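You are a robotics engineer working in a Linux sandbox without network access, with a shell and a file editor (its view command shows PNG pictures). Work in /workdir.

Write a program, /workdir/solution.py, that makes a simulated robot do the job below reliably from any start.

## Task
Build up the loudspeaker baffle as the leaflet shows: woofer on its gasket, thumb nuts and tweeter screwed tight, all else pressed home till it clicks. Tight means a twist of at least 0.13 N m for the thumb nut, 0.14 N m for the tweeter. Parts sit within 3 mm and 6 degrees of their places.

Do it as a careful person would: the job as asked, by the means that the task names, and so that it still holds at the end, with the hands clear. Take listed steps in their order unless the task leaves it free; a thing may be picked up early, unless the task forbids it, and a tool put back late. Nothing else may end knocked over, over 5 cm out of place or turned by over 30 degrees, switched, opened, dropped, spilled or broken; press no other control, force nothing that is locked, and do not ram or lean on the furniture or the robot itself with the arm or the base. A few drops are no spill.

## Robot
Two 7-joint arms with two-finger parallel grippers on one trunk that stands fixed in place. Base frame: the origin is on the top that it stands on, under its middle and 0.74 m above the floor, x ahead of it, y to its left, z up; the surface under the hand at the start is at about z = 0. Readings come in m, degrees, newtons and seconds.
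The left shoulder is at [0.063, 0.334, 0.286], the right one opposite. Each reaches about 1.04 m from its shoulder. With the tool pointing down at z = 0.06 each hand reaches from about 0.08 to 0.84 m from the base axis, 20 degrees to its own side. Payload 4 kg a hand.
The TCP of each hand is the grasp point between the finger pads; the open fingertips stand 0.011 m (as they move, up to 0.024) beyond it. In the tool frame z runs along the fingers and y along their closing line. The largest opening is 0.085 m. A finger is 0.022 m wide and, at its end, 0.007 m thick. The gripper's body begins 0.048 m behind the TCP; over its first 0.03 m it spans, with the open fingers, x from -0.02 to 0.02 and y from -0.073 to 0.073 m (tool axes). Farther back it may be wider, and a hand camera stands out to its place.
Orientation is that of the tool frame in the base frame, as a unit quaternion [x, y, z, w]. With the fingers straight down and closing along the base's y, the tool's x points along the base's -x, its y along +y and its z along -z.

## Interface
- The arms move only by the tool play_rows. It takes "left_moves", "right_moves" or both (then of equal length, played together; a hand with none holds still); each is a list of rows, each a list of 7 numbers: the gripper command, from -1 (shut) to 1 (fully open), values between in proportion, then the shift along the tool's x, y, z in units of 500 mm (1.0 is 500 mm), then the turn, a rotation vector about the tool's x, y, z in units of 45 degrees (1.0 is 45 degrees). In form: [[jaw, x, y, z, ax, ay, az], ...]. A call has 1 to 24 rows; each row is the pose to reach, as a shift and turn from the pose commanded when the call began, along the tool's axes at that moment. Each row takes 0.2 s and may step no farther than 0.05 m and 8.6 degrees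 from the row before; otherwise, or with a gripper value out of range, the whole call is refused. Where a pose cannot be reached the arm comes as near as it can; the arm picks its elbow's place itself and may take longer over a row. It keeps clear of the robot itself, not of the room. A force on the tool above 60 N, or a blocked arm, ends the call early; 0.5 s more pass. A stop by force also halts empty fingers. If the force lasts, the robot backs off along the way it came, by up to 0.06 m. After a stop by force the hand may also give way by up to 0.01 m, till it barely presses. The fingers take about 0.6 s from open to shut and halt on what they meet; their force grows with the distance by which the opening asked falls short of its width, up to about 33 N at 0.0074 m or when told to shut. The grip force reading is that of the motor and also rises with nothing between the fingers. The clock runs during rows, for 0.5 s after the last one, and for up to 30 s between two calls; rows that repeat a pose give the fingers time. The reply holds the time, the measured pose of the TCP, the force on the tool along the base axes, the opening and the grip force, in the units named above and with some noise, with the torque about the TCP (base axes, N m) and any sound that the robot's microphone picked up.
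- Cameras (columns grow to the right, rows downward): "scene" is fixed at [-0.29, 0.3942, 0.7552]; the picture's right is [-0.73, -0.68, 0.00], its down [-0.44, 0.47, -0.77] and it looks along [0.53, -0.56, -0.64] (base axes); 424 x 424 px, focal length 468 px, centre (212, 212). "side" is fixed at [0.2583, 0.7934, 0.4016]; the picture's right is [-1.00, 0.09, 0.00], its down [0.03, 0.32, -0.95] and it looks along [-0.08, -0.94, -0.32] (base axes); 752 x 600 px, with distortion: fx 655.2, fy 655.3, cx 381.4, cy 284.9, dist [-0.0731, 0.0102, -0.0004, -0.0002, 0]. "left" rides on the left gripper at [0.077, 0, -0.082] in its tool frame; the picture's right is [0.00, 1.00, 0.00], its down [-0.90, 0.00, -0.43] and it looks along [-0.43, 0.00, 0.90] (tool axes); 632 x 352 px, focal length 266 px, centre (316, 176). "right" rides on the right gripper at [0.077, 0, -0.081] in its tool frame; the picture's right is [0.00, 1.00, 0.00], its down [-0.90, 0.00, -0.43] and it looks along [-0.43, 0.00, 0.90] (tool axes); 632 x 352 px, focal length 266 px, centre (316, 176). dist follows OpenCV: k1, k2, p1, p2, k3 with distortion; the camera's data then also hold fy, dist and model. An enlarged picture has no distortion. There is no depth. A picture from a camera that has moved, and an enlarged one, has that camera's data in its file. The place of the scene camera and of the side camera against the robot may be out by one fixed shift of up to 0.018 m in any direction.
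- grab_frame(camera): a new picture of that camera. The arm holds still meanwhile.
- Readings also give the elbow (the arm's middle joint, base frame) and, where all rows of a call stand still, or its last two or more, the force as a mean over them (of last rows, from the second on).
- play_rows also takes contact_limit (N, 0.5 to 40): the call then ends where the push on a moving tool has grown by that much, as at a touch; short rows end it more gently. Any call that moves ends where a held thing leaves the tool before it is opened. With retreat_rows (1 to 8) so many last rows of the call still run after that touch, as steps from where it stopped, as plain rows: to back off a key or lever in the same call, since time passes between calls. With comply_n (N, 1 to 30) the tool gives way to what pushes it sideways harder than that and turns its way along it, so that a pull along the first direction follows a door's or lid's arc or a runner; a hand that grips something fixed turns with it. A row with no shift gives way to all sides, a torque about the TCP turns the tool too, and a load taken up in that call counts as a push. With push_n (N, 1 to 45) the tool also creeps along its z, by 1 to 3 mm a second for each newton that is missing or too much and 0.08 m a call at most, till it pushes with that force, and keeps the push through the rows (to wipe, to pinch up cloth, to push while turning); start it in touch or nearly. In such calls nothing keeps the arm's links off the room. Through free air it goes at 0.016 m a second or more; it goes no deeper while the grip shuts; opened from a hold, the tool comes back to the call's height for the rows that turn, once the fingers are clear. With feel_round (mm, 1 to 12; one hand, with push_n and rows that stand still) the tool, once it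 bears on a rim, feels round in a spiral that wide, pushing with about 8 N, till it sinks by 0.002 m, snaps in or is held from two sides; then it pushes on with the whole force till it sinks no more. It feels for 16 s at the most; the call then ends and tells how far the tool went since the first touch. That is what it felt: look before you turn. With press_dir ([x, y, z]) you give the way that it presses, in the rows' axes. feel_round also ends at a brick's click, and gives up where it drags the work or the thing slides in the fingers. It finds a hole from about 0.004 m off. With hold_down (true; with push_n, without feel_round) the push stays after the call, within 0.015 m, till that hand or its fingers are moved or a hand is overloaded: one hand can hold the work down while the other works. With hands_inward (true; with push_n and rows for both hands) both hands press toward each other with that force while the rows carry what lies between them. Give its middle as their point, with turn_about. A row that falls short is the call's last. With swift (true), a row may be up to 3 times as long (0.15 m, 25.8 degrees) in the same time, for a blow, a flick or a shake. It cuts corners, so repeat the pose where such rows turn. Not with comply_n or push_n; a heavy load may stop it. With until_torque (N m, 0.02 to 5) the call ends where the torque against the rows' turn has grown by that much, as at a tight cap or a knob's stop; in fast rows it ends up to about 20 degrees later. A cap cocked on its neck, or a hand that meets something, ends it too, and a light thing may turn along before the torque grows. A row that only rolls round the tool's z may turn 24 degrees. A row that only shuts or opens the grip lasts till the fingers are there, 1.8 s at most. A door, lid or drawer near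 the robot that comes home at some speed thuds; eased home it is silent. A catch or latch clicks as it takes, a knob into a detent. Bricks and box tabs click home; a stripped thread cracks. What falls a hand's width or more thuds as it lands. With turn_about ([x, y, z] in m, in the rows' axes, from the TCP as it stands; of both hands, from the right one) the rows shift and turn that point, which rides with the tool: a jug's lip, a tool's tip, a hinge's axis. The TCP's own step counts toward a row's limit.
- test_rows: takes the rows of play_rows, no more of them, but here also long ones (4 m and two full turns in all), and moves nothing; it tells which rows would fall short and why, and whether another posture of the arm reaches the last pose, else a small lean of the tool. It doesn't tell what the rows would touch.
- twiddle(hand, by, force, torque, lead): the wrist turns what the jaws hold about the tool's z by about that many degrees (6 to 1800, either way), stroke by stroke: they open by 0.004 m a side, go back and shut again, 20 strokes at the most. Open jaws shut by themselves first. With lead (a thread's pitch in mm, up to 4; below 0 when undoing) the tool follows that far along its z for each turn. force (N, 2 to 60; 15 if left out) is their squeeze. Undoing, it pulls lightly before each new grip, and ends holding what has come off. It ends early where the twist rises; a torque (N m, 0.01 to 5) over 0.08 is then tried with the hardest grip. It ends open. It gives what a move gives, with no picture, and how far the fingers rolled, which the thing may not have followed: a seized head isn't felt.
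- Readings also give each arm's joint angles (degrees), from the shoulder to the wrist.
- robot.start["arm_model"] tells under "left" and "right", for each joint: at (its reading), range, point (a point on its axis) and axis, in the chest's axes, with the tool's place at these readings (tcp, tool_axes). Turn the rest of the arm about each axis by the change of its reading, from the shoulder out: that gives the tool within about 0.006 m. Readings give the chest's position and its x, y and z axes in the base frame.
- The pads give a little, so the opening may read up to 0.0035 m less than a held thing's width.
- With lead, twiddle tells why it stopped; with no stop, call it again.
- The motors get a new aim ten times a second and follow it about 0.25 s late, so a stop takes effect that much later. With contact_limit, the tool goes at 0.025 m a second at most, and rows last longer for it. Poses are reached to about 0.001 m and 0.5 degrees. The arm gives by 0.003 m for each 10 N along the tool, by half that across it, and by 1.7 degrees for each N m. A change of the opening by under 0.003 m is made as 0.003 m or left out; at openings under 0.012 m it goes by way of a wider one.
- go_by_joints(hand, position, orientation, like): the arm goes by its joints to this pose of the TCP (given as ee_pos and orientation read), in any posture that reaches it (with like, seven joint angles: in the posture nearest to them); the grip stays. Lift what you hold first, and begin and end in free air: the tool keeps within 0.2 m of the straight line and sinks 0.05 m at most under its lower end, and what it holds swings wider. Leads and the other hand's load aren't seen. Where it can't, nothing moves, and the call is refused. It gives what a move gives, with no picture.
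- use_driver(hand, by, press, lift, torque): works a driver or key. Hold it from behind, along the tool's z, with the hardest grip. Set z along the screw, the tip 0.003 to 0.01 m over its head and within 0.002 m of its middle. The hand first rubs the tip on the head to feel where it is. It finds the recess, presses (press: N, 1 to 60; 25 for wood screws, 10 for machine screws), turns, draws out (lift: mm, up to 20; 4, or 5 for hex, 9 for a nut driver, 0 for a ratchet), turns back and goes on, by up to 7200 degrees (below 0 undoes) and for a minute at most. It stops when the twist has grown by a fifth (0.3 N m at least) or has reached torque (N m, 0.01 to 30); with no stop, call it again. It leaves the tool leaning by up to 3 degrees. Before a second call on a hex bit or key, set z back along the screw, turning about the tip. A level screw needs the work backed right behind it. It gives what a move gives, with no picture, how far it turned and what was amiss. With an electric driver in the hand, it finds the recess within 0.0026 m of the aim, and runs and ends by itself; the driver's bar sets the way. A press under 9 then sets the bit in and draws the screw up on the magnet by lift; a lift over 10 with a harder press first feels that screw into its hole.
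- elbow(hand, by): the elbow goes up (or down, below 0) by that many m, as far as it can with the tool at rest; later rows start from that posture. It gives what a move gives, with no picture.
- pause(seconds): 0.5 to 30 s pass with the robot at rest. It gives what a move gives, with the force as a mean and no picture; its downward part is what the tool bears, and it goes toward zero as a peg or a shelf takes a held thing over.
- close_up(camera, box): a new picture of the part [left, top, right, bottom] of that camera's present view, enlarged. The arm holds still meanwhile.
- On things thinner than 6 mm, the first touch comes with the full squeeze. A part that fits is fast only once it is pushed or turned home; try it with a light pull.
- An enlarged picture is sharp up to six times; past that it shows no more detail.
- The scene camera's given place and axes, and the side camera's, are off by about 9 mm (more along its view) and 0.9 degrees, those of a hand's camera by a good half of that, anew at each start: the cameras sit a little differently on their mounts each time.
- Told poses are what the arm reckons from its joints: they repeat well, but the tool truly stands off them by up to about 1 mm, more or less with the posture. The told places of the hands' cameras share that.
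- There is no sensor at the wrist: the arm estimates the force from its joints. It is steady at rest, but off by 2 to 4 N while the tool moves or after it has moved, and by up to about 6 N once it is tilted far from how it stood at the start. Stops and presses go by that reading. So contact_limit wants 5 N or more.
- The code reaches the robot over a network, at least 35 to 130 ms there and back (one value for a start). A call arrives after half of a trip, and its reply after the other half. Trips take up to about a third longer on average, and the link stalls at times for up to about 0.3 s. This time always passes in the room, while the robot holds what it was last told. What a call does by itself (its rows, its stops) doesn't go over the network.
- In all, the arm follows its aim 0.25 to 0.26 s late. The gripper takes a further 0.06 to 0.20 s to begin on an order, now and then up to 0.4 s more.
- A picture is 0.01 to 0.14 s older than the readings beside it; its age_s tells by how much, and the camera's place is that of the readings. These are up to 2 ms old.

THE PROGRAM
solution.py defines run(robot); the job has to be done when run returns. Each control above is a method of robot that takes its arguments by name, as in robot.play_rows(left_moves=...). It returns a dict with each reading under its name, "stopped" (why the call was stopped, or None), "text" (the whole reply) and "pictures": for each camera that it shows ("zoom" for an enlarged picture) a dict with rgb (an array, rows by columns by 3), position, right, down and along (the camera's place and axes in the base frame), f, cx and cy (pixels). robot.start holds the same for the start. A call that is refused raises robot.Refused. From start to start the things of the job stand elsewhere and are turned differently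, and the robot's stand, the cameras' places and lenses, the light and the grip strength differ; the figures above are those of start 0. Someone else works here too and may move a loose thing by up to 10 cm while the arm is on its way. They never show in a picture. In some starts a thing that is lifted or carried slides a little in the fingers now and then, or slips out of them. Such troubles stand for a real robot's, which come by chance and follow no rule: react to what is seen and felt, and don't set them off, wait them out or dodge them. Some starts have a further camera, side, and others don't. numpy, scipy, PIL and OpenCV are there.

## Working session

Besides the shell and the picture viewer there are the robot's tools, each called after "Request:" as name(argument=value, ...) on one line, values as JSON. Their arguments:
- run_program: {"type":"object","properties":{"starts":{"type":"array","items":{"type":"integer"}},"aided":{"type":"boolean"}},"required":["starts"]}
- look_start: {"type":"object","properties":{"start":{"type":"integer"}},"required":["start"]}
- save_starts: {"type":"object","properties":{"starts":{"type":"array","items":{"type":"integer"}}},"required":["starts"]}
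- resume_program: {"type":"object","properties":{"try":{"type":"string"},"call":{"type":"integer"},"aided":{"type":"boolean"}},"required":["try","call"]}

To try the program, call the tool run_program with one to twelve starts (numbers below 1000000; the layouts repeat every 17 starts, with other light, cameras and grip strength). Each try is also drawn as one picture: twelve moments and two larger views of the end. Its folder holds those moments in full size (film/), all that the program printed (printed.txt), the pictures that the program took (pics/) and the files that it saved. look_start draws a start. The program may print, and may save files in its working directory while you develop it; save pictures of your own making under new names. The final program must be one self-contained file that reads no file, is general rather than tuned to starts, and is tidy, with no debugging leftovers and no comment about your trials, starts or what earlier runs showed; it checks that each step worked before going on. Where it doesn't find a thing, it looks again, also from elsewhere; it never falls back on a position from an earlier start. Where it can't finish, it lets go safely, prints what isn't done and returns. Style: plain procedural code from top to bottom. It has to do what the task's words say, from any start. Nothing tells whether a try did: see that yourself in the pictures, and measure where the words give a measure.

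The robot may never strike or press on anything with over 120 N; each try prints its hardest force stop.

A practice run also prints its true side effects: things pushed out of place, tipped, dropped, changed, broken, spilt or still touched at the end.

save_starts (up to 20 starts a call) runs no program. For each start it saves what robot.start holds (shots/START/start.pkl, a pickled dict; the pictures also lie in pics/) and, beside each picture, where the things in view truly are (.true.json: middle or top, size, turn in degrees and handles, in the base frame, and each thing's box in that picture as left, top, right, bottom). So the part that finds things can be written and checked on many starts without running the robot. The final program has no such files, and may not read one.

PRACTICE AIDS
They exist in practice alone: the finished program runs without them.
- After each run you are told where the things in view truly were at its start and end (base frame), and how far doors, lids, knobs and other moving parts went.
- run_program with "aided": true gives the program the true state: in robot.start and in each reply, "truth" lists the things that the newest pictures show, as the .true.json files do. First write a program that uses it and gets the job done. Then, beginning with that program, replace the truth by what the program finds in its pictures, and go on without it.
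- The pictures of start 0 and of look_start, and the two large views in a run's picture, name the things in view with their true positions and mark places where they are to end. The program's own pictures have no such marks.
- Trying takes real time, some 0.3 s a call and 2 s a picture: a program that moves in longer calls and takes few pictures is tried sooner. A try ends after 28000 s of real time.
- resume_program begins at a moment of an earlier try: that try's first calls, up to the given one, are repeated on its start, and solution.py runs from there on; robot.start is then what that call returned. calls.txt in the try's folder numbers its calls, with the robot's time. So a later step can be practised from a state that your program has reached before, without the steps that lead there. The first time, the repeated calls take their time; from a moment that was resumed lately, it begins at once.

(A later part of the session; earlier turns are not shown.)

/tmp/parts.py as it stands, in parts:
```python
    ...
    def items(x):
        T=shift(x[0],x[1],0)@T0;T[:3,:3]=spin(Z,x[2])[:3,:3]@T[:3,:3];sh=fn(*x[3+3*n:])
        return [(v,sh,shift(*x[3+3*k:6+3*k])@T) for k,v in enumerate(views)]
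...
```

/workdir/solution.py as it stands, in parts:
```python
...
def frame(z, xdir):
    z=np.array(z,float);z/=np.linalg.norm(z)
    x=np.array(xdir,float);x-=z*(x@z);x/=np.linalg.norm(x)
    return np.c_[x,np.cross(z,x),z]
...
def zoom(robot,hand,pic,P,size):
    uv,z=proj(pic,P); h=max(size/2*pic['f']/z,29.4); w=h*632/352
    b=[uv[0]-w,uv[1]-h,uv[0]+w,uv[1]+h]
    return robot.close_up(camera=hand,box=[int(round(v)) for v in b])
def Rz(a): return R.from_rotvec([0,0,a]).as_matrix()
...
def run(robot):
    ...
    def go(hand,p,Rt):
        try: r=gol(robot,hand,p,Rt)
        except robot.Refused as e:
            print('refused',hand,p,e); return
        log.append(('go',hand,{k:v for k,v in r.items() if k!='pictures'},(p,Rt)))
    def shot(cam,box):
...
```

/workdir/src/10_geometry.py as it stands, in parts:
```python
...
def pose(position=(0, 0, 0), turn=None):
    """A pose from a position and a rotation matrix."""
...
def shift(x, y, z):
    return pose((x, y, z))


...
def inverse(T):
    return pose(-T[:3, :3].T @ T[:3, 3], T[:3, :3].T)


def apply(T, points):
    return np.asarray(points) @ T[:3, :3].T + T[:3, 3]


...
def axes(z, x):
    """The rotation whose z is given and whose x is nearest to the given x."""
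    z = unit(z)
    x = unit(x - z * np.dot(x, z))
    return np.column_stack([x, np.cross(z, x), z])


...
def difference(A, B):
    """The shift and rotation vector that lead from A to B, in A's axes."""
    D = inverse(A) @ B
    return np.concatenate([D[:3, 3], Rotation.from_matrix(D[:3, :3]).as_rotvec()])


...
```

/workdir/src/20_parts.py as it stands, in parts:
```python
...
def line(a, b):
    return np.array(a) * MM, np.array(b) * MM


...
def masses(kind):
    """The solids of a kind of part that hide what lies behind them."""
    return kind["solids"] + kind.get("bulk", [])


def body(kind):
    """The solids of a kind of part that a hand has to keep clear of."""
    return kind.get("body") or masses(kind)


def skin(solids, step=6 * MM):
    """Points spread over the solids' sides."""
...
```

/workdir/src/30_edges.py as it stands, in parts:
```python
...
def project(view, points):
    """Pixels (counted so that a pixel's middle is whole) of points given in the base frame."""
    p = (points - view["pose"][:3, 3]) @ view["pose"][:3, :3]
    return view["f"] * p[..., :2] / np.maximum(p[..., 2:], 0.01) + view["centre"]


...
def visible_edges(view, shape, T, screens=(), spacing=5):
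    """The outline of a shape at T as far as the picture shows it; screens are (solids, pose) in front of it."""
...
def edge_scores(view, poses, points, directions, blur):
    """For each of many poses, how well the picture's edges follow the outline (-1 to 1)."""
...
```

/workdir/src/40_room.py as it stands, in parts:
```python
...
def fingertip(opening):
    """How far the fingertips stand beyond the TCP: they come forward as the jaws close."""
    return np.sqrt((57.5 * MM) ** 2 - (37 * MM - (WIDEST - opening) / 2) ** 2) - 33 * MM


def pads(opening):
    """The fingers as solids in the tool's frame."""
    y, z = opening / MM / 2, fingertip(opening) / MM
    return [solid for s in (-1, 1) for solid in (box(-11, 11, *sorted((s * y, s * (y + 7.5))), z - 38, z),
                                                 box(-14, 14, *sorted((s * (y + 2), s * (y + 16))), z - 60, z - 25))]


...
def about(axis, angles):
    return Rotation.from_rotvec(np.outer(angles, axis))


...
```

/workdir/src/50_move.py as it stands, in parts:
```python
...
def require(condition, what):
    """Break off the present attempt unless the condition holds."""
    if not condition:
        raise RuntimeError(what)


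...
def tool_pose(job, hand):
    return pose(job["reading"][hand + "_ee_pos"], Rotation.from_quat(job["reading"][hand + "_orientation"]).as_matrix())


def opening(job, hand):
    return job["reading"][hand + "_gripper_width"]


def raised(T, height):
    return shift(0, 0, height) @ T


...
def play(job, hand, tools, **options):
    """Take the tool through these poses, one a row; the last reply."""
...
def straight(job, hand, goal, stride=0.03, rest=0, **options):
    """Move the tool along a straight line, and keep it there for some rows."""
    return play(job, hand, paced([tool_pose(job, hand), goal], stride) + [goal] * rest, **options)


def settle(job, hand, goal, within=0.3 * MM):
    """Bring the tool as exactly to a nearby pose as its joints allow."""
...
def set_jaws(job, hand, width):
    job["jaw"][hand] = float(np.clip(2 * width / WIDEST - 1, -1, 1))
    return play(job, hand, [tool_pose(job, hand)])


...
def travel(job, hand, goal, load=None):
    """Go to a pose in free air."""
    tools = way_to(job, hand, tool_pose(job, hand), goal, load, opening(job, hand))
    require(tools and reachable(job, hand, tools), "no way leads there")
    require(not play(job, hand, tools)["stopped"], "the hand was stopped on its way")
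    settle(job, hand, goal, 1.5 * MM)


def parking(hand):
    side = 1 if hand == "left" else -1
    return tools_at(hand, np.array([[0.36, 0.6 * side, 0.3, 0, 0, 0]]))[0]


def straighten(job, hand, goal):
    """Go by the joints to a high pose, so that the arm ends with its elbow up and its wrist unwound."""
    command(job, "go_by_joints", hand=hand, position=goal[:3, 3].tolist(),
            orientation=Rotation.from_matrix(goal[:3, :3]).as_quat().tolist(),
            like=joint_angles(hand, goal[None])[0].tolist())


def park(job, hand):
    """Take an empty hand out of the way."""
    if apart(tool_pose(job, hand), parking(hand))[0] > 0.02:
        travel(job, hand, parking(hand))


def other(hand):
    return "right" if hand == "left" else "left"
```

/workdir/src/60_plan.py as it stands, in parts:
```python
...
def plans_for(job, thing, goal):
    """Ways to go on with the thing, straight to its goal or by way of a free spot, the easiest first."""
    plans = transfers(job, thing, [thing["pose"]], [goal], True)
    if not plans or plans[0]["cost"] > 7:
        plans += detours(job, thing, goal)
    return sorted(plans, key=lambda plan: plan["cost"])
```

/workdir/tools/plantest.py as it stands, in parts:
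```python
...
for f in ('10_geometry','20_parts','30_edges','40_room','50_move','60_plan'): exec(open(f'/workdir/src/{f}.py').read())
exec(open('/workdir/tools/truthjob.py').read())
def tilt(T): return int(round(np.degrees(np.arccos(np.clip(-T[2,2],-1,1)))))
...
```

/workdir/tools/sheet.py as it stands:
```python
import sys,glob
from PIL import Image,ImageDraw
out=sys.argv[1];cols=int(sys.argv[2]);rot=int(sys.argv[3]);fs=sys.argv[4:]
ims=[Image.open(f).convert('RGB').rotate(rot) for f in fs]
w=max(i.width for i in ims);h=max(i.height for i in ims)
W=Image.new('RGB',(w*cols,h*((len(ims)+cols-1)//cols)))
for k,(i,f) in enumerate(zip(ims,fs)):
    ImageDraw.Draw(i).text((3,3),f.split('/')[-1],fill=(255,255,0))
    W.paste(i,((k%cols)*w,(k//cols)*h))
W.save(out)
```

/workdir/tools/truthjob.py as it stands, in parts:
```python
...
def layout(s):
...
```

```bash
cd /workdir; cat > src/70_look.py <<'E'

# ---------------------------------------------------------------- looking with the hands' cameras

MOUNT = pose((0.077, 0, -0.0817), axes((-0.4308, 0, 0.9025), Y))
OPEN_FINGERS = dict(solids=[], lines=[line((a[0], s * a[1], a[2]), (b[0], s * b[1], b[2])) for s in (-1, 1) for a, b in (
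    ((-11, 42.9, -24), (-11, 42.9, 5)), ((-5, 42.9, 11), (6, 42.9, 11)), ((11, 49.6, -12), (11, 49.6, 5)),
    ((11, 44.5, -24), (11, 44.5, 3)), ((9.5, 44, 9.1), (9.5, 49.5, 9.1)), ((11, 44.5, -26.6), (11, 49.5, -26.6)))])


def picture(job, hand, frame=None):
    """A picture of the hand's camera, or of a part [left, top, right, bottom] of it."""
    if frame is None:
        shot = command(job, "grab_frame", camera=hand)["pictures"][hand]
    else:
        shot = command(job, "close_up", camera=hand, box=[int(v) for v in frame])["pictures"]["zoom"]
    tool = tool_pose(job, hand)
    return dict(pose=tool @ job["mount"][hand], f=shot["f"], centre=np.array([shot["cx"], shot["cy"]]) - 0.5,
                rgb=np.asarray(shot["rgb"], np.float32), fields={}, screens=[(pads(opening(job, hand)), tool)])


def close_up(job, hand, points, margin):
    """A picture of the points and of a margin (m) round them."""
    shot = job["robot"].start["pictures"][hand]
    size = np.array(np.shape(shot["rgb"])[1::-1])
    camera = dict(pose=tool_pose(job, hand) @ job["mount"][hand], f=shot["f"], centre=np.array([shot["cx"], shot["cy"]]))
    pixels = project(camera, points)
    border = margin * shot["f"] / np.linalg.norm(points.mean(0) - camera["pose"][:3, 3])
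    low, high = np.clip(pixels.min(0) - border, 0, size), np.clip(pixels.max(0) + border, 0, size)
    extent = size * max(((high - low) / size).max(), 0.25)
    corner = np.clip((low + high - extent) / 2, 0, size - extent)
    return picture(job, hand, [*corner, *(corner + extent)])


def grid(*spans):
    """All combinations of values from -reach to reach, for spans given as (reach, step)."""
    values = [np.arange(-round(reach / step), round(reach / step) + 1) * step for reach, step in spans]
    return np.stack(np.meshgrid(*values, indexing="ij"), -1).reshape(-1, len(spans))


def calibrate(job, hand):
    """Find how the camera truly sits on the hand, from where it sees the open fingers."""
    job["mount"][hand] = MOUNT
    view = dict(picture(job, hand, (130, 190, 502, 352)), pose=MOUNT, screens=[])
    shifts = np.tile(np.eye(4), (21 * 21 * 31, 1, 1))
    shifts[:, :3, 3] = grid((12, 1.2), (12, 1.2), (18, 1.2)) * MM @ MOUNT[:3, :3].T
    scores = edge_scores(view, shifts, *visible_edges(view, OPEN_FINGERS, np.eye(4)), 1.6)
    fits = [refine(view, OPEN_FINGERS, shifts[k], MOUNT, [4 * MM] * 3 + [0.01] * 3) for k in np.argsort(-scores)[:12]]
    seen, share = max(fits, key=lambda fit: fit[1])
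    job["mount"][hand] = inverse(seen) @ MOUNT
    return share > 0.7


def spins_freely(kind, T):
    """Whether the part looks the same however it is turned about the vertical."""
    return kind["turn"] < 90 and abs(T[2, 2]) > 0.99


def middle_of(kind, T):
    points = apply(T, skin(body(kind)))
    return (points.min(0) + points.max(0)) / 2


def in_front(job, thing):
    """What may hide the thing, as (solids, pose)."""
    return [(masses(KINDS[t["name"]]), t["pose"]) for t in job["things"] if t is not thing]


def sharpen(view, kind, T, screens, reach, twist):
    """Find a lying part that is within reach (m) and twist (degrees) of T: its pose and the share of its edges seen."""
    middle = middle_of(kind, T)
    pixel = np.linalg.norm(middle - view["pose"][:3, 3]) / view["f"]
    points, directions = visible_edges(view, kind, T, screens, 7)
    if len(points) < 12:
        return T, 0.0
    twist = 0 if spins_freely(kind, T) else twist
    blur = np.clip(reach / pixel / 12, 1.0, 3.0)
    step = 1.5 * blur * pixel
    radius = np.linalg.norm(apply(T, points) - middle, axis=1).max()
    moves = grid((reach, step), (reach, step), (np.radians(twist), step / radius))
    poses = np.tile(np.eye(4), (len(moves), 1, 1))
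    poses[:, :3, :3], poses[:, :3, 3] = about(Z, moves[:, 2]).as_matrix(), middle + moves * (1, 1, 0)
    poses = poses @ pose(-middle) @ T
    T = poses[edge_scores(view, poses, points, directions, blur).argmax()]
    return refine(view, kind, T, pose(middle), [2 * MM, 2 * MM, 0.3 * MM, 0, 0, 0.03 * bool(twist)], screens)


def locate(job, hand, thing):
    """Measure where a loose thing lies, from close by; False if it is not where it was."""
    kind = KINDS[thing["name"]]
    view = close_up(job, hand, apply(thing["pose"], skin(body(kind))), 15 * MM)
    T, share = sharpen(view, kind, thing["pose"], in_front(job, thing), 7 * MM, 8)
    if share > 0.4:
        thing["pose"] = shift(0, 0, thing["pose"][2, 3] - T[2, 3]) @ T
    return share > 0.4


def sight(job, hand, thing, held, host, place):
    """Measure in one picture the part in the fingers and what is to take it; the part's pose in the tool's frame."""
    kind, tool = KINDS[thing["name"]], tool_pose(job, hand)
    points = skin(body(kind))
    view = close_up(job, hand, np.concatenate([apply(tool @ held, points), apply(host["pose"] @ place, points)]), 22 * MM)
    pinch = tool @ shift(0, 0, fingertip(opening(job, hand)) - 8 * MM)
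    T, share = refine(view, kind, tool @ held, pinch, [1 * MM, 0.5 * MM, 1 * MM, 0.005, 0.03, 0.005])
    require(share > 0.35, "the part is not seen in the fingers")
    thing["pose"] = T
    seen, share = refine(view, KINDS[host["name"]], host["pose"], pose((host["pose"] @ place)[:3, 3]),
                         [1.5 * MM, 1.5 * MM, 0.3 * MM, 0, 0, 0.005], in_front(job, host), (10, 7, 4, 3, 2, 2))
    require(share > 0.35, "its place is not seen")
    host["pose"] = seen
    return inverse(tool) @ T

E
cat > src/80_work.py <<'E'

# ---------------------------------------------------------------- taking and fitting a part

def take(job, thing, plan):
    """Pick the thing up; its pose in the tool's frame."""
    hand, (gap, away) = plan["hand"], plan["taking"]
    thing["pose"] = plan["start"]
    job["jaw"][hand] = 1.0
    travel(job, hand, pose(away) @ thing["pose"] @ plan["grip"])
    require(locate(job, hand, thing), "the part is not where it was")
    goal = thing["pose"] @ plan["grip"]
    set_jaws(job, hand, gap)
    settle(job, hand, pose(0.8 * away) @ goal, 1 * MM)
    require(not straight(job, hand, goal, contact_limit=7)["stopped"], "the fingers met something")
    settle(job, hand, goal, 0.5 * MM)
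    set_jaws(job, hand, 0)
    require(-4.5 * MM < opening(job, hand) - plan["width"] < 2 * MM, "the fingers did not get the part")
    held = inverse(tool_pose(job, hand)) @ thing["pose"]
    held[1, 3] = inverse(plan["grip"])[1, 3]
    straight(job, hand, pose(away) @ goal, 0.02)
    return held


def let_go(job, hand, plan):
    gap, away = plan["leaving"]
    set_jaws(job, hand, gap)
    straight(job, hand, pose(away) @ tool_pose(job, hand))


def push(job, hand, force, rows=4, **options):
    tool = tool_pose(job, hand)
    return play(job, hand, [tool] * rows, push_n=force, press_dir=(-tool[2, :3]).tolist(), **options)


def bring(job, thing, plan, held, host, place, how):
    hand, kind = plan["hand"], KINDS[thing["name"]]
    turn = inverse(host["pose"] @ place) @ plan["end"]
    hover = kind["entry"] + 6 * MM
    travel(job, hand, raised(plan["end"], hover + 8 * MM) @ inverse(held), (thing, held))
    for k in range(2):
        settle(job, hand, raised(host["pose"] @ place @ turn, hover) @ inverse(held))
        held = sight(job, hand, thing, held, host, place)
    goal = host["pose"] @ place @ turn @ inverse(held)
    settle(job, hand, raised(goal, kind["entry"] + 2 * MM))

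    def left():
        d = (tool_pose(job, hand)[:3, 3] - goal[:3, 3]) / MM
        note("LEFT", thing["name"], d.round(1))
        return d[2]
    straight(job, hand, raised(goal, -1 * MM), contact_limit=6)
    if left() > kind["entry"] / MM - 2:
        push(job, hand, 10, feel_round=3)
        left()
    if how == "press":
        push(job, hand, 30, 8)
        left()
        push(job, hand, 1, 3)
        left()
    if how == "screw":
        sight(job, hand, thing, held, host, place)
        for k in range(3):
            reply = command(job, "twiddle", hand=hand, by=1800, force=15, torque=0.2, lead=1.0 if thing["name"] == "nut" else 3.0)
            left()
            picture(job, hand, (158, 130, 474, 306))
            if "no stop" not in reply["text"] and reply["stopped"]:
                break
    let_go(job, hand, plan)
    thing.update(pose=host["pose"] @ place @ turn, fitted=True)
    locate(job, hand, thing)


def lay_down(job, thing, plan, held):
    hand = plan["hand"]
    goal = plan["end"] @ inverse(held)
    travel(job, hand, pose(plan["leaving"][1]) @ goal, (thing, held))
    straight(job, hand, raised(goal, 8 * MM))
    straight(job, hand, raised(goal, -0.5 * MM), contact_limit=5)
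    let_go(job, hand, plan)
    thing.update(pose=plan["end"], ground=0)


def do_step(job, name, host, place, how):
    host = next(t for t in job["things"] if t["name"] == host)
    for attempt in range(3):
        loose = [t for t in job["things"] if t["name"] == name and not t["fitted"]]
        options = [(plan, t) for t in loose for plan in plans_for(job, t, host["pose"] @ place)[:1]]
        require(options, "no way to take it")
        plan, thing = min(options, key=lambda o: o[0]["cost"])
        note("PLAN", name, plan["hand"], plan["final"], round(plan["cost"], 1))
        park(job, other(plan["hand"]))
        held = take(job, thing, plan)
        if plan["final"]:
            return bring(job, thing, plan, held, host, place, how)
        lay_down(job, thing, plan, held)

E
cat > src/95_debug.py <<'E'

# ================= development only
import pickle, time, base64, zlib, traceback
DBG = dict(calls=0, n=0, log=None, views=[])
def note(*a):
    if DBG["log"] is None: DBG["log"] = open("log.txt", "w")
    print(*a, file=DBG["log"], flush=True)
_command = command
def command(job, control, **k):
    DBG["calls"] += 1
    try: r = _command(job, control, **k)
    except job["robot"].Refused as e:
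        note(DBG["calls"], control, "REFUSED", str(e)[:300]); raise
    if "truth" in r: DBG["truth"] = r["truth"]
    hand = k.get("hand") or k.get("camera") or ("left" if "left_moves" in k else "right")
    opts = {a: (np.round(b, 2).tolist() if a == "press_dir" else b) for a, b in k.items() if not a.endswith("_moves") and a not in ("hand", "camera", "position", "orientation", "like")}
    extra = [l for l in r["text"].split("\n") if not l.startswith(("left_", "right_", "time_s", "chest", "left joints", "right joints", "truth"))]
    s = ""
    if "time_s" in r and hand + "_ee_pos" in r:
        s = "t=%.1f p=%s F=%s w=%.1f" % (r["time_s"], (np.array(r[hand + "_ee_pos"]) * 1000).round(1).tolist(), r[hand + "_force"], r[hand + "_gripper_width"] * 1000)
        if len(k.get(hand + "_moves", [])) > 8 or control != "play_rows": s += " j=%s" % np.round(r[hand + "_joint angles"]).astype(int).tolist()
    note(DBG["calls"], control.replace("play_rows", "rows"), hand[0], len(k.get(hand + "_moves", [])) or "", opts or "", s, " | ".join(extra)[:600] if control not in ("close_up", "grab_frame") else "")
    return r
_picture = picture
def picture(job, hand, frame=None):
    v = _picture(job, hand, frame); v["call"] = DBG["calls"]; v["drawn"] = v["rgb"].astype(np.uint8)[..., ::-1].copy()
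    DBG["views"].append(dict({k: x for k, x in v.items() if k not in ("rgb", "fields", "drawn")}, hand=hand, tool=tool_pose(job, hand), things=[dict(t) for t in job["things"]], truth=DBG.get("truth")))
    return v
_refine = refine
def refine(view, shape, T, frame, freedom, screens=(), *a):
    out, share = _refine(view, shape, T, frame, freedom, screens, *a)
    name = next((n for n, k in KINDS.items() if k is shape), None)
    if name and "drawn" in view and not DBG.get("quiet"):
        d = difference(frame, out @ inverse(T) @ frame)
        note("   fit", name, "%.2f" % share, "moved", (d[:3] * 1000).round(1).tolist(), np.degrees(d[3:]).round(1).tolist(), "at", (out[:3, 3] * 1000).round(1).tolist())
        p, _ = visible_edges(view, shape, out, screens)
        for u in project(view, apply(out, p)): cv2.circle(view["drawn"], tuple(np.rint(u * 8).astype(int).tolist()), 6, (0, 255, 0) if share > 0.4 else (0, 0, 255), -1, cv2.LINE_AA, 3)
        cv2.imwrite("v%04d.jpg" % view["call"], view["drawn"])
    return out, share
def checkpoint(job, k):
    state = {a: b for a, b in job.items() if a not in ("robot", "reading")}
    DBG.setdefault("states", {})[k] = (DBG["calls"], pickle.dumps(state))
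    pickle.dump((DBG["states"], DBG["views"]), open("state.pkl", "wb"))
E
cat > src/99_test.py <<'E'
def run(robot):
    job = dict(robot=robot, reading=robot.start, jaw=dict(left=1.0, right=1.0), mount={}, clicks=0)
    job.update(pickle.loads(base64.b64decode(LAYOUT)))
    first = 0
    if RESUME:
        first, DBG["calls"], state = pickle.loads(base64.b64decode(RESUME)); job.update(pickle.loads(state))
    else:
        for hand in ("right", "left"):
            straighten(job, hand, parking(hand))
            note("cal", calibrate(job, hand), difference(MOUNT, job["mount"][hand]).round(4))
    for k, step in enumerate(STEPS):
        if k < first or (ONLY and k not in ONLY): continue
        checkpoint(job, k); note("=== STEP", k, step[0])
        try: do_step(job, *step)
        except (RuntimeError, robot.Refused) as e:
            note("FAILED", traceback.format_exc()[-400:]); print("failed", k, e)
            if STOP: break
            for hand in ("left", "right"):
                set_jaws(job, hand, opening(job, hand) + 0.008); straight(job, hand, raised(tool_pose(job, hand), 0.06))
    checkpoint(job, 99)
E
cat > tools/build.py <<'E'
import sys,base64,pickle,glob,argparse
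ap=argparse.ArgumentParser();ap.add_argument('--layout',type=int);ap.add_argument('--resume',nargs=2);ap.add_argument('--only',default='');ap.add_argument('--stop',action='store_true');ap.add_argument('--final',action='store_true');ap.add_argument('--test',default='99_test')
a=ap.parse_args()
core=''.join(open(f).read() for f in sorted(glob.glob('/workdir/src/*.py')) if f.split('/')[-1]<'95')
if a.final: out=core.rstrip()+'\n'
else:
    lay='None';res='None'
    if a.layout is not None:
        exec(core);exec(open('/workdir/tools/truthjob.py').read());lay=repr(base64.b64encode(pickle.dumps(layout(a.layout))))
    if a.resume:
        st=pickle.load(open(f'/workdir/runs/{a.resume[0]}/state.pkl','rb'))[0][int(a.resume[1])]
        res=repr(base64.b64encode(pickle.dumps((int(a.resume[1]),*st))));print('resume at call',st[0])
    out=core+open('/workdir/src/95_debug.py').read()+f'\nLAYOUT={lay}\nRESUME={res}\nONLY=[{a.only}]\nSTOP={a.stop}\n'+open(f'/workdir/src/{a.test}.py').read()
open('/workdir/solution.py','w').write(out);compile(out,'s','exec')
E
python tools/build.py --layout 0
```

```text
(no output)
```

Request:
run_program(starts=[0], aided=true)

```text
start 0: the program ran to its end; ended at 706 s after 278 calls; force stops 0; side effects: none; picture: runs/007_start0/film.png
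truly, at the start (base frame, m): loudspeaker baffle middle [0.389, -0.099, 0.018], turned -92.0 degrees; woofer gasket middle [0.276, 0.164, 0.01], turned 106.0 degrees; woofer middle [0.464, 0.182, 0.026], turned -84.0 degrees; thumb nut middle [0.098, 0.074, 0.007], turned -100.0 degrees; thumb nut middle [0.235, 0.023, 0.007], turned -71.0 degrees; thumb nut middle [0.076, 0.018, 0.007], turned 120.0 degrees; thumb nut middle [0.248, -0.22, 0.007], turned -125.0 degrees; tweeter middle [0.352, -0.319, 0.018], turned 106.0 degrees; port tube middle [0.627, -0.408, 0.017], turned -38.0 degrees; port tube middle [0.467, -0.329, 0.017], turned -117.0 degrees; crossover board middle [0.125, -0.101, 0.013], turned 178.0 degrees; large coil middle [0.183, -0.363, 0.01], turned -122.0 degrees; small coil middle [0.155, -0.238, 0.01], turned 109.0 degrees; bass capacitor middle [0.243, -0.167, 0.007], turned 90.0 degrees; treble capacitor middle [0.238, -0.113, 0.005], turned 32.0 degrees; ceramic resistor middle [0.259, -0.323, 0.005], turned -180.0 degrees
truly, at the end (base frame, m): loudspeaker baffle middle [0.385, -0.094, 0.018], turned -98.0 degrees; woofer gasket middle [0.395, -0.014, 0.02], turned 98.0 degrees; woofer middle [0.463, 0.182, 0.026], turned -84.0 degrees; thumb nut middle [0.098, 0.074, 0.007], turned -100.0 degrees; thumb nut middle [0.356, 0.039, 0.031], turned -98.0 degrees; thumb nut middle [0.076, 0.018, 0.007], turned 120.0 degrees; thumb nut middle [0.437, -0.068, 0.031], turned -127.0 degrees; tweeter middle [0.352, -0.319, 0.018], turned 106.0 degrees; port tube middle [0.627, -0.408, 0.017], turned -38.0 degrees; port tube middle [0.467, -0.329, 0.017], turned -117.0 degrees; crossover board middle [0.38, -0.218, 0.038], turned -92.0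 degrees; large coil middle [0.183, -0.363, 0.01], turned -122.0 degrees; small coil middle [0.155, -0.238, 0.01], turned 109.0 degrees; bass capacitor middle [0.385, -0.231, 0.044], turned 26.0 degrees; treble capacitor middle [0.376, -0.21, 0.048], turned 24.0 degrees; ceramic resistor middle [0.401, -0.214, 0.053], turned 84.0 degrees
failed 1 the fingers did not get the part
failed 4 no way leads there
failed 5 no way leads there
failed 6 no way leads there
failed 7 its place is not seen
failed 8 its place is not seen
failed 9 the part is not seen in the fingers
failed 10 its place is not seen
failed 11 no way leads there
failed 12 no way leads there
failed 13 no way leads there
failed 14 no way leads there
```

```bash
cd /workdir; head -105 runs/007_start0/log.txt | cut -c1-420
```

```text
1 go_by_joints r   t=7.9 p=[357.4, -533.1, 299.9] F=[-0.9, -0.6, -0.9] w=85.3 j=[-34, 8, 1, 99, 0, 73, 0] 
2 close_up r  {'box': [130, 190, 502, 352]}  
cal True [ 0.0072 -0.0024  0.0001  0.0017  0.0022 -0.0021]
3 go_by_joints l   t=16.3 p=[357.5, 533.6, 300.2] F=[0.1, -0.7, 0.4] w=85.3 j=[-30, 8, 5, 99, -1, 73, 1] 
4 close_up l  {'box': [130, 190, 502, 352]}  
cal True [-0.0035 -0.0005  0.0117  0.0002  0.0013  0.0035]
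=== STEP 0 gasket
PLAN gasket left True -0.3
5 test_rows l 14   every row is in reach
6 rows l 14  t=20.9 p=[292.3, 110.9, 76.0] F=[0.2, 1.1, 0.2] w=85.3 j=[33, 26, -13, 128, 13, 27, -73] 
7 close_up l  {'box': [0, 48, 444, 295]}  
   fit gasket 0.99 moved [-0.1, -0.4, 0.2] [0.0, 0.0, 0.0] at [275.9, 164.5, 8.2]
8 rows l 1  t=22.3 p=[292.2, 110.7, 75.9] F=[-0.1, 1.0, 0.3] w=31.5 
9 rows l 3  t=23.5 p=[291.0, 112.4, 67.4] F=[0.9, 1.3, 0.4] w=31.5 
10 rows l 3 {'contact_limit': 7} t=25.6 p=[291.2, 110.9, 31.4] F=[-0.6, -0.8, 0.4] w=31.5 
11 rows l 3  t=26.8 p=[291.0, 111.2, 31.3] F=[-0.3, -0.2, 0.0] w=31.5 
12 rows l 1  t=28.2 p=[291.1, 111.2, 31.2] F=[-0.3, 0.0, 0.0] w=17.2 
13 rows l 4  t=29.7 p=[291.3, 111.9, 76.9] F=[-0.1, 1.4, -0.4] w=17.2 
14 test_rows l 9   every row is in reach
15 rows l 9  t=32.2 p=[403.4, -73.1, 70.9] F=[-0.9, 0.4, -0.7] w=17.2 j=[41, 45, -14, 87, 13, 49, -73] 
16 rows l 3  t=33.5 p=[404.4, -72.3, 72.5] F=[-1.1, -1.0, -0.4] w=17.2 
17 rows l 3  t=34.7 p=[403.1, -72.2, 64.2] F=[-0.1, -0.8, 0.6] w=17.2 
18 rows l 3  t=36.0 p=[404.8, -72.1, 64.1] F=[-0.5, -1.1, 0.1] w=17.2 
19 rows l 3  t=37.2 p=[404.0, -73.5, 64.2] F=[0.1, -0.7, -0.5] w=17.2 
20 rows l 3  t=38.4 p=[403.2, -72.6, 64.3] F=[-0.1, -0.4, 0.0] w=17.2 
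21 close_up l  {'box': [0, 28, 580, 352]}  
   fit gasket 0.88 moved [0.0, 0.4, -0.0] [0.0, -0.0, 0.0] at [391.1, -19.4, 41.2]
   fit baffle 0.68 moved [0.2, 0.7, 0.1] [0.0, 0.0, -0.0] at [389.1, -98.3, 0.1]
22 rows l 3  t=39.9 p=[404.8, -71.0, 64.3] F=[-0.2, -0.2, 0.3] w=17.2 
23 rows l 3  t=41.1 p=[404.1, -72.0, 64.2] F=[-0.3, -0.3, 0.3] w=17.2 
24 rows l 3  t=42.4 p=[404.2, -71.8, 64.0] F=[-0.2, -0.6, 0.4] w=17.2 
25 rows l 3  t=43.6 p=[404.1, -71.3, 64.4] F=[0.3, -1.0, 0.7] w=17.2 
26 close_up l  {'box': [0, 30, 576, 352]}  
   fit gasket 0.88 moved [-0.0, 0.1, -0.0] [0.1, 0.1, -0.0] at [391.9, -18.1, 41.7]
   fit baffle 0.66 moved [0.3, -0.1, 0.0] [0.0, 0.0, 0.0] at [389.5, -98.4, 0.1]
27 rows l 3  t=45.0 p=[404.1, -71.2, 60.8] F=[0.4, -0.3, 1.4] w=17.2 
28 rows l 3  t=46.3 p=[404.0, -71.4, 59.5] F=[-0.4, 0.2, 0.7] w=17.2 
29 rows l 3  t=47.5 p=[405.5, -71.8, 60.4] F=[-0.7, -0.5, -0.6] w=17.2 
30 rows l 3  t=48.7 p=[403.8, -71.2, 60.7] F=[-0.1, -0.1, -0.6] w=17.2 
31 rows l 2 {'contact_limit': 6} t=50.6 p=[404.9, -72.3, 42.3] F=[-1.4, 0.0, 0.5] w=17.2 stopped in row 2 (left hand): the force on the tool changed by as much as was asked; the commanded pose now lies on the row's line, as far along as the tool got
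LEFT gasket [ 0.5 -0.8  1. ]
32 rows l 1  t=51.8 p=[404.0, -71.3, 42.2] F=[-0.5, -0.6, 0.3] w=31.9 
33 rows l 3  t=53.0 p=[404.6, -71.3, 87.2] F=[0.7, 0.4, -0.8] w=31.9 
34 close_up l  {'box': [4, 45, 447, 292]}  
   fit gasket 0.94 moved [0.2, 0.4, 0.2] [0.0, 0.0, 0.0] at [391.6, -18.1, 18.3]
=== STEP 1 woofer
PLAN woofer right True -2.0
35 test_rows l 21   every row is in reach
36 rows l 20  t=58.2 p=[357.8, 534.7, 296.9] F=[-1.0, -1.1, -0.1] w=31.9 j=[-33, 8, 2, 99, -1, 72, 1] 
37 rows l 1  t=59.0 p=[358.5, 534.6, 296.7] F=[-0.3, -1.0, -0.3] w=31.9 
38 rows l 3  t=60.2 p=[356.8, 533.3, 300.0] F=[-0.5, -0.5, 0.5] w=31.9 
39 test_rows r 21   every row is in reach
40 rows r 20  t=65.0 p=[462.9, 181.9, 98.2] F=[0.7, -0.1, -0.8] w=85.3 j=[42, 60, -28, 51, 25, 73, 32] 
41 rows r 1  t=65.8 p=[462.4, 181.6, 98.5] F=[0.3, 0.0, -0.8] w=85.3 
42 rows r 3  t=67.1 p=[464.8, 182.4, 98.7] F=[-0.1, -0.5, -1.1] w=85.3 
43 close_up r  {'box': [119, 61, 486, 266]}  
   fit woofer 0.60 moved [0.4, 0.2, 0.0] [0.0, 0.0, -0.3] at [464.4, 181.4, 0.0]
44 rows r 1  t=69.0 p=[464.6, 182.4, 98.5] F=[-0.2, -0.5, -1.4] w=69.3 
45 rows r 3  t=70.2 p=[464.6, 181.2, 89.4] F=[0.9, 0.1, -0.6] w=69.3 
46 rows r 3 {'contact_limit': 7} t=72.3 p=[464.1, 181.2, 53.7] F=[-1.0, 0.2, 0.4] w=69.3 
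47 rows r 1  t=74.0 p=[464.0, 180.8, 53.6] F=[-0.3, 0.0, 2.0] w=56.1 
FAILED  held = take(job, thing, plan)
  File "solution.py", line 910, in take
    require(-4.5 * MM < opening(job, hand) - plan["width"] < 2 * MM, "the fingers did not get the part")
    ~~~~~~~^^^^^^^^^^^^^^^^^^^^^^^^^^^^^^^^^^^^^^^^^^^^^^^^^^^^^^^^^^^^^^^^^^^^^^^^^^^^^^^^^^^^^^^^^^^^^
  File "solution.py", line 536, in require
    raise RuntimeError(what)
RuntimeError: the fingers did not get the part

48 rows l 1  t=75.1 p=[356.9, 533.2, 299.9] F=[-0.6, -0.2, 0.5] w=39.9 
49 rows l 4  t=76.5 p=[356.7, 532.7, 360.0] F=[-0.3, -0.4, -0.2] w=39.9 
50 rows r 1  t=77.5 p=[464.2, 181.0, 53.8] F=[-0.7, -0.7, -0.3] w=64.5 
51 rows r 4  t=79.0 p=[464.0, 181.3, 114.6] F=[-1.1, -1.2, -2.2] w=64.5 
=== STEP 2 nut
PLAN nut left True -1.0
52 test_rows r 21   every row is in reach
53 rows r 20  t=86.7 p=[357.7, -533.1, 300.4] F=[-0.9, 0.5, -1.4] w=64.5 j=[-32, 8, 3, 99, 0, 73, 1] 
54 rows r 1  t=87.6 p=[358.1, -532.7, 300.5] F=[-1.0, -0.1, -1.0] w=64.5 
55 test_rows l 17   every row is in reach
56 rows l 17  t=91.8 p=[236.5, 23.3, 74.0] F=[-1.6, 0.6, 0.9] w=85.3 j=[48, 30, -17, 122, 17, 31, -96] 
57 rows l 3  t=93.1 p=[235.1, 22.8, 74.8] F=[-1.0, -0.1, 0.6] w=85.3 
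58 close_up l  {'box': [242, 141, 400, 229]}  
   fit nut 0.80 moved [-0.2, -0.2, 0.0] [0.0, 0.0, 0.0] at [234.8, 23.5, 0.0]
59 rows l 1  t=94.8 p=[235.0, 22.9, 74.5] F=[-1.0, -0.1, 0.6] w=32.8 
60 rows l 3  t=96.1 p=[234.8, 23.6, 65.4] F=[-0.8, 0.5, 0.8] w=32.8 
61 rows l 3 {'contact_limit': 7} t=98.2 p=[234.3, 23.5, 29.4] F=[-1.1, 0.7, 1.1] w=32.8 
62 rows l 1  t=99.2 p=[234.3, 23.6, 29.7] F=[-1.1, 0.6, 1.3] w=16.8 
63 rows l 4  t=100.6 p=[235.5, 23.8, 74.3] F=[-0.2, 0.1, -1.8] w=16.8 
64 test_rows l 6   every row is in reach
65 rows l 6  t=102.6 p=[346.1, 29.6, 78.4] F=[-1.3, 0.5, 0.1] w=16.8 
66 rows l 3  t=103.8 p=[346.2, 30.7, 70.8] F=[-1.4, 0.5, 0.7] w=16.8 
67 rows l 3  t=105.1 p=[346.4, 30.5, 70.8] F=[-1.8, 0.1, 0.2] w=16.8 
68 rows l 3  t=106.3 p=[345.8, 30.3, 71.0] F=[-0.9, 0.3, 0.6] w=16.8 
69 rows l 3  t=107.5 p=[345.7, 30.2, 71.1] F=[-0.8, 0.1, 0.1] w=16.8 
70 close_up l  {'box': [179, 142, 469, 304]}  
   fit nut 0.84 moved [-0.5, -0.1, -0.4] [0.0, 0.3, -0.0] at [345.8, 30.2, 41.8]
   fit baffle 0.94 moved [0.0, -0.0, -0.0] [0.0, 0.0, -0.1] at [389.3, -98.5, 0.1]
71 rows l 3  t=109.0 p=[347.6, 30.3, 70.2] F=[-0.8, -0.3, 0.2] w=16.8 
72 rows l 3  t=110.3 p=[346.9, 31.1, 70.4] F=[-0.1, -0.5, -0.1] w=16.8 
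73 rows l 3  t=111.5 p=[346.8, 31.1, 70.3] F=[-0.1, -0.5, -0.2] w=16.8 
74 rows l 3  t=112.7 p=[347.3, 30.2, 70.5] F=[0.1, -0.5, 0.2] w=16.8 
75 close_up l  {'box': [179, 145, 468, 305]}  
   fit nut 0.87 moved [0.0, -0.0, -0.0] [0.0, 0.1, 0.0] at [347.2, 30.0, 41.2]
   fit baffle 0.91 moved [-0.0, 0.1, 0.0] [0.0, 0.0, 0.1] at [389.4, -98.4, 0.1]
76 rows l 3  t=114.2 p=[346.2, 31.3, 66.8] F=[0.4, -0.5, 0.0] w=16.8 
```

```bash
cd /workdir; sed -n '106,400p' runs/007_start0/log.txt | grep -v -E "^[0-9]+ rows . [0-9]+  t|test_rows . [0-9]+   every|File|\^\^|raise|^$|require|close_up" | sed 's/stopped in row . (.* hand): the force on the tool changed by as much as was asked.*/CONTACT/' | cut -c1-520 | head -90
```

```text
80 rows l 2 {'contact_limit': 6} t=119.3 p=[346.4, 30.6, 58.1] F=[0.4, 1.1, 0.1] w=16.8 CONTACT
LEFT nut [-0.4 -0.1  4.7]
   fit nut 0.88 moved [-0.1, 0.0, -0.0] [0.0, 0.0, -0.0] at [346.1, 30.5, 28.9]
   fit baffle 0.92 moved [-0.2, -0.1, -0.0] [0.0, 0.0, -0.0] at [389.1, -98.5, 0.1]
82 twiddle l  {'by': 1800, 'force': 15, 'torque': 0.2, 'lead': 1.0} t=183.1 p=[346.8, 30.8, 56.1] F=[-0.2, -1.2, 0.2] w=26.0 j=[8, 55, -63, 110, 60, 57, 162] fingers rolled: 1010.0 | strokes: 6
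LEFT nut [0.  0.1 2.7]
84 twiddle l  {'by': 1800, 'force': 15, 'torque': 0.2, 'lead': 1.0} t=253.1 p=[346.9, 32.0, 55.0] F=[-0.4, -0.5, 0.4] w=25.6 j=[9, 54, -61, 111, 60, 55, 162] fingers rolled: 900.0 | strokes: 6
LEFT nut [0.1 1.3 1.6]
86 twiddle l  {'by': 1800, 'force': 15, 'torque': 0.2, 'lead': 1.0} t=290.7 p=[347.3, 32.0, 54.1] F=[-1.0, -0.7, -1.0] w=26.0 j=[20, 43, -39, 111, 41, 42, 78] fingers rolled: 303.0 | strokes: 4 | stopped: the twist at the wrist rose to the torque asked for
LEFT nut [0.5 1.3 0.7]
   fit nut 0.82 moved [0.0, -0.2, -0.0] [0.0, 0.0, 0.0] at [349.0, 33.0, 24.1]
=== STEP 3 nut
PLAN nut left True -1.0
   fit nut 0.71 moved [-0.1, 0.1, 0.0] [0.0, 0.0, 0.0] at [248.5, -219.9, 0.0]
98 rows l 3 {'contact_limit': 7} t=308.5 p=[248.0, -220.6, 29.7] F=[-0.8, 0.6, 0.9] w=31.9 
   fit nut 0.86 moved [-0.1, 0.0, -0.2] [-0.0, 0.1, -0.0] at [438.2, -67.9, 41.1]
   fit baffle 0.53 moved [-1.2, -0.2, 0.0] [0.0, 0.0, -0.1] at [387.9, -98.6, 0.1]
   fit nut 0.89 moved [0.0, -0.0, -0.1] [-0.0, 0.1, 0.0] at [437.3, -67.4, 40.9]
   fit baffle 0.58 moved [-0.2, -0.2, -0.0] [0.0, 0.0, -0.1] at [387.7, -98.7, 0.1]
119 rows l 2 {'contact_limit': 6} t=332.8 p=[437.7, -67.7, 58.0] F=[0.2, 1.0, 0.6] w=16.8 CONTACT
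LEFT nut [1.2 0.2 4.7]
   fit nut 0.86 moved [0.0, -0.0, -0.1] [-0.0, 0.1, 0.0] at [437.4, -67.7, 28.9]
   fit baffle 0.48 moved [-0.3, 0.2, 0.0] [0.0, 0.0, -0.1] at [387.4, -98.4, 0.1]
121 twiddle l  {'by': 1800, 'force': 15, 'torque': 0.2, 'lead': 1.0} t=396.0 p=[435.8, -67.8, 55.2] F=[-0.8, 0.7, 1.1] w=26.0 j=[21, 60, -52, 82, 49, 63, 161] fingers rolled: 990.0 | strokes: 6
LEFT nut [-0.7  0.1  1.9]
123 twiddle l  {'by': 1800, 'force': 15, 'torque': 0.2, 'lead': 1.0} t=465.8 p=[436.5, -67.4, 52.9] F=[-0.3, 0.7, -0.1] w=26.0 j=[21, 60, -52, 82, 50, 63, 160] fingers rolled: 900.0 | strokes: 6
LEFT nut [-0.   0.5 -0.4]
125 twiddle l  {'by': 1800, 'force': 15, 'torque': 0.2, 'lead': 1.0} t=503.5 p=[437.1, -67.1, 52.2] F=[-0.7, -0.1, 0.5] w=24.8 j=[30, 52, -31, 83, 32, 54, 80] fingers rolled: 310.0 | strokes: 4 | stopped: the twist at the wrist rose to the torque asked for
LEFT nut [ 0.6  0.8 -1.1]
   fit nut 0.75 moved [0.2, -0.3, 0.0] [0.0, 0.0, 0.0] at [436.3, -68.1, 24.1]
=== STEP 4 nut
PLAN nut right False 2.2
130 test_rows l 24   left hand would fall short: row 23, 24 (row 23: joint 6, 7 at its end (1 is at the shoulder); short by 0.008 m and 114.0 degrees; another posture of the arm reaches the last pose)
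FAILED "solution.py", line 652, in park
    travel(job, hand, parking(hand))
RuntimeError: no way leads there
=== STEP 5 nut
PLAN nut right False 2.2
135 test_rows l 24   left hand would fall short: row 23, 24 (row 23: joint 6, 7 at its end (1 is at the shoulder); short by 0.008 m and 114.0 degrees; another posture of the arm reaches the last pose)
FAILED "solution.py", line 652, in park
    travel(job, hand, parking(hand))
RuntimeError: no way leads there
=== STEP 6 tweeter
PLAN tweeter right True -0.9
140 test_rows l 24   left hand would fall short: row 23, 24 (row 23: joint 6, 7 at its end (1 is at the shoulder); short by 0.008 m and 114.0 degrees; another posture of the arm reaches the last pose)
FAILED "solution.py", line 652, in park
    travel(job, hand, parking(hand))
RuntimeError: no way leads there
=== STEP 7 board
PLAN board left True -0.6
   fit board 0.99 moved [-0.2, 0.1, 0.0] [0.0, 0.0, 0.4] at [124.8, -101.8, 0.0]
152 rows l 3 {'contact_limit': 7} t=537.5 p=[124.9, -99.8, 24.1] F=[0.3, 0.7, 0.7] w=72.0 
   fit board 0.98 moved [-0.3, 0.0, -0.2] [0.0, 0.1, -0.1] at [382.5, -216.4, 35.1]
   fit baffle 0.12 moved [0.4, 0.3, -0.0] [0.0, 0.0, -0.0] at [387.8, -98.1, 0.1]
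FAILED eturn bring(job, thing, plan, held, host, place, how)
    held = sight(job, hand, thing, held, host, place)
RuntimeError: its place is not seen
=== STEP 8 treble capacitor
PLAN treble capacitor left False 6.6
   fit treble capacitor 0.82 moved [-0.2, -0.2, -0.0] [0.0, 0.0, 0.2] at [234.5, -108.6, 5.0]
177 rows l 3 {'contact_limit': 7} t=571.8 p=[240.0, -117.2, 25.4] F=[-1.1, 0.3, 1.4] w=43.3 
183 rows l 2 {'contact_limit': 5} t=579.9 p=[185.8, -138.2, 25.5] F=[0.4, 0.8, 0.4] w=26.9 
PLAN treble capacitor left True 3.0
   fit treble capacitor 0.67 moved [-0.2, -0.0, -0.0] [-0.0, 0.0, -0.2] at [176.4, -143.9, 5.0]
192 rows l 3 {'contact_limit': 7} t=594.1 p=[198.3, -132.4, 24.8] F=[-0.7, 0.0, 3.1] w=42.8 
   fit treble capacitor 0.84 moved [-0.1, -0.2, -0.2] [0.0, -0.4, -0.0] at [384.4, -217.0, 60.8]
   fit board 0.32 moved [-0.1, -0.2, 0.0] [0.0, -0.0, -0.0] at [382.4, -216.6, 35.1]
FAILED eturn bring(job, thing, plan, held, host, place, how)
    held = sight(job, hand, thing, held, host, place)
RuntimeError: its place is not seen
=== STEP 9 bass capacitor
PLAN bass capacitor left True 3.2
   fit bass capacitor 0.95 moved [-0.5, -0.3, -0.0] [0.0, -0.0, -1.5] at [234.5, -167.4, 6.5]
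216 rows l 3 {'contact_limit': 7} t=626.1 p=[257.8, -167.7, 27.3] F=[-0.7, 0.1, 2.4] w=47.7 
   fit bass capacitor 0.32 moved [0.2, 0.0, 0.1] [-0.0, 0.0, 0.0] at [367.3, -215.7, 62.0]
FAILED place, how)
    held = sight(job, hand, thing, held, host, place)
RuntimeError: the part is not seen in the fingers
=== STEP 10 resistor
PLAN resistor left True 3.2
   fit resistor 0.83 moved [0.4, 0.3, -0.0] [-0.0, -0.0, -1.2] at [259.4, -326.9, 4.5]
239 rows l 3 {'contact_limit': 7} t=658.7 p=[259.4, -303.1, 23.7] F=[-1.5, 1.8, 0.4] w=56.5 
   fit resistor 0.74 moved [0.4, -0.1, 0.1] [0.0, -0.0, -0.0] at [403.5, -217.5, 61.3]
   fit board 0.18 moved [-0.1, 0.0, -0.0] [0.0, -0.0, -0.0] at [382.4, -216.4, 35.0]
FAILED eturn bring(job, thing, plan, held, host, place, how)
    held = sight(job, hand, thing, held, host, place)
RuntimeError: its place is not seen
```

```bash
cd /workdir; ls runs/007_start0/v*.jpg | tr '\n' ' ' | sed 's/runs.007_start0.//g'; R=runs/007_start0; python tools/sheet.py pics/a.png 3 0 $R/v0026.jpg $R/v0043.jpg $R/v0075.jpg $R/v0081.jpg $(ls $R/v*.jpg | tail -11 | head -11 | sed -n '2p;3p;5p;6p;7p;8p;9p;11p')
```

```text
v0007.jpg v0021.jpg v0026.jpg v0034.jpg v0043.jpg v0058.jpg v0070.jpg v0075.jpg v0081.jpg v0090.jpg v0095.jpg v0109.jpg v0114.jpg v0120.jpg v0129.jpg v0149.jpg v0165.jpg v0174.jpg v0189.jpg v0204.jpg v0213.jpg v0227.jpg v0236.jpg v0250.jpg 
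```

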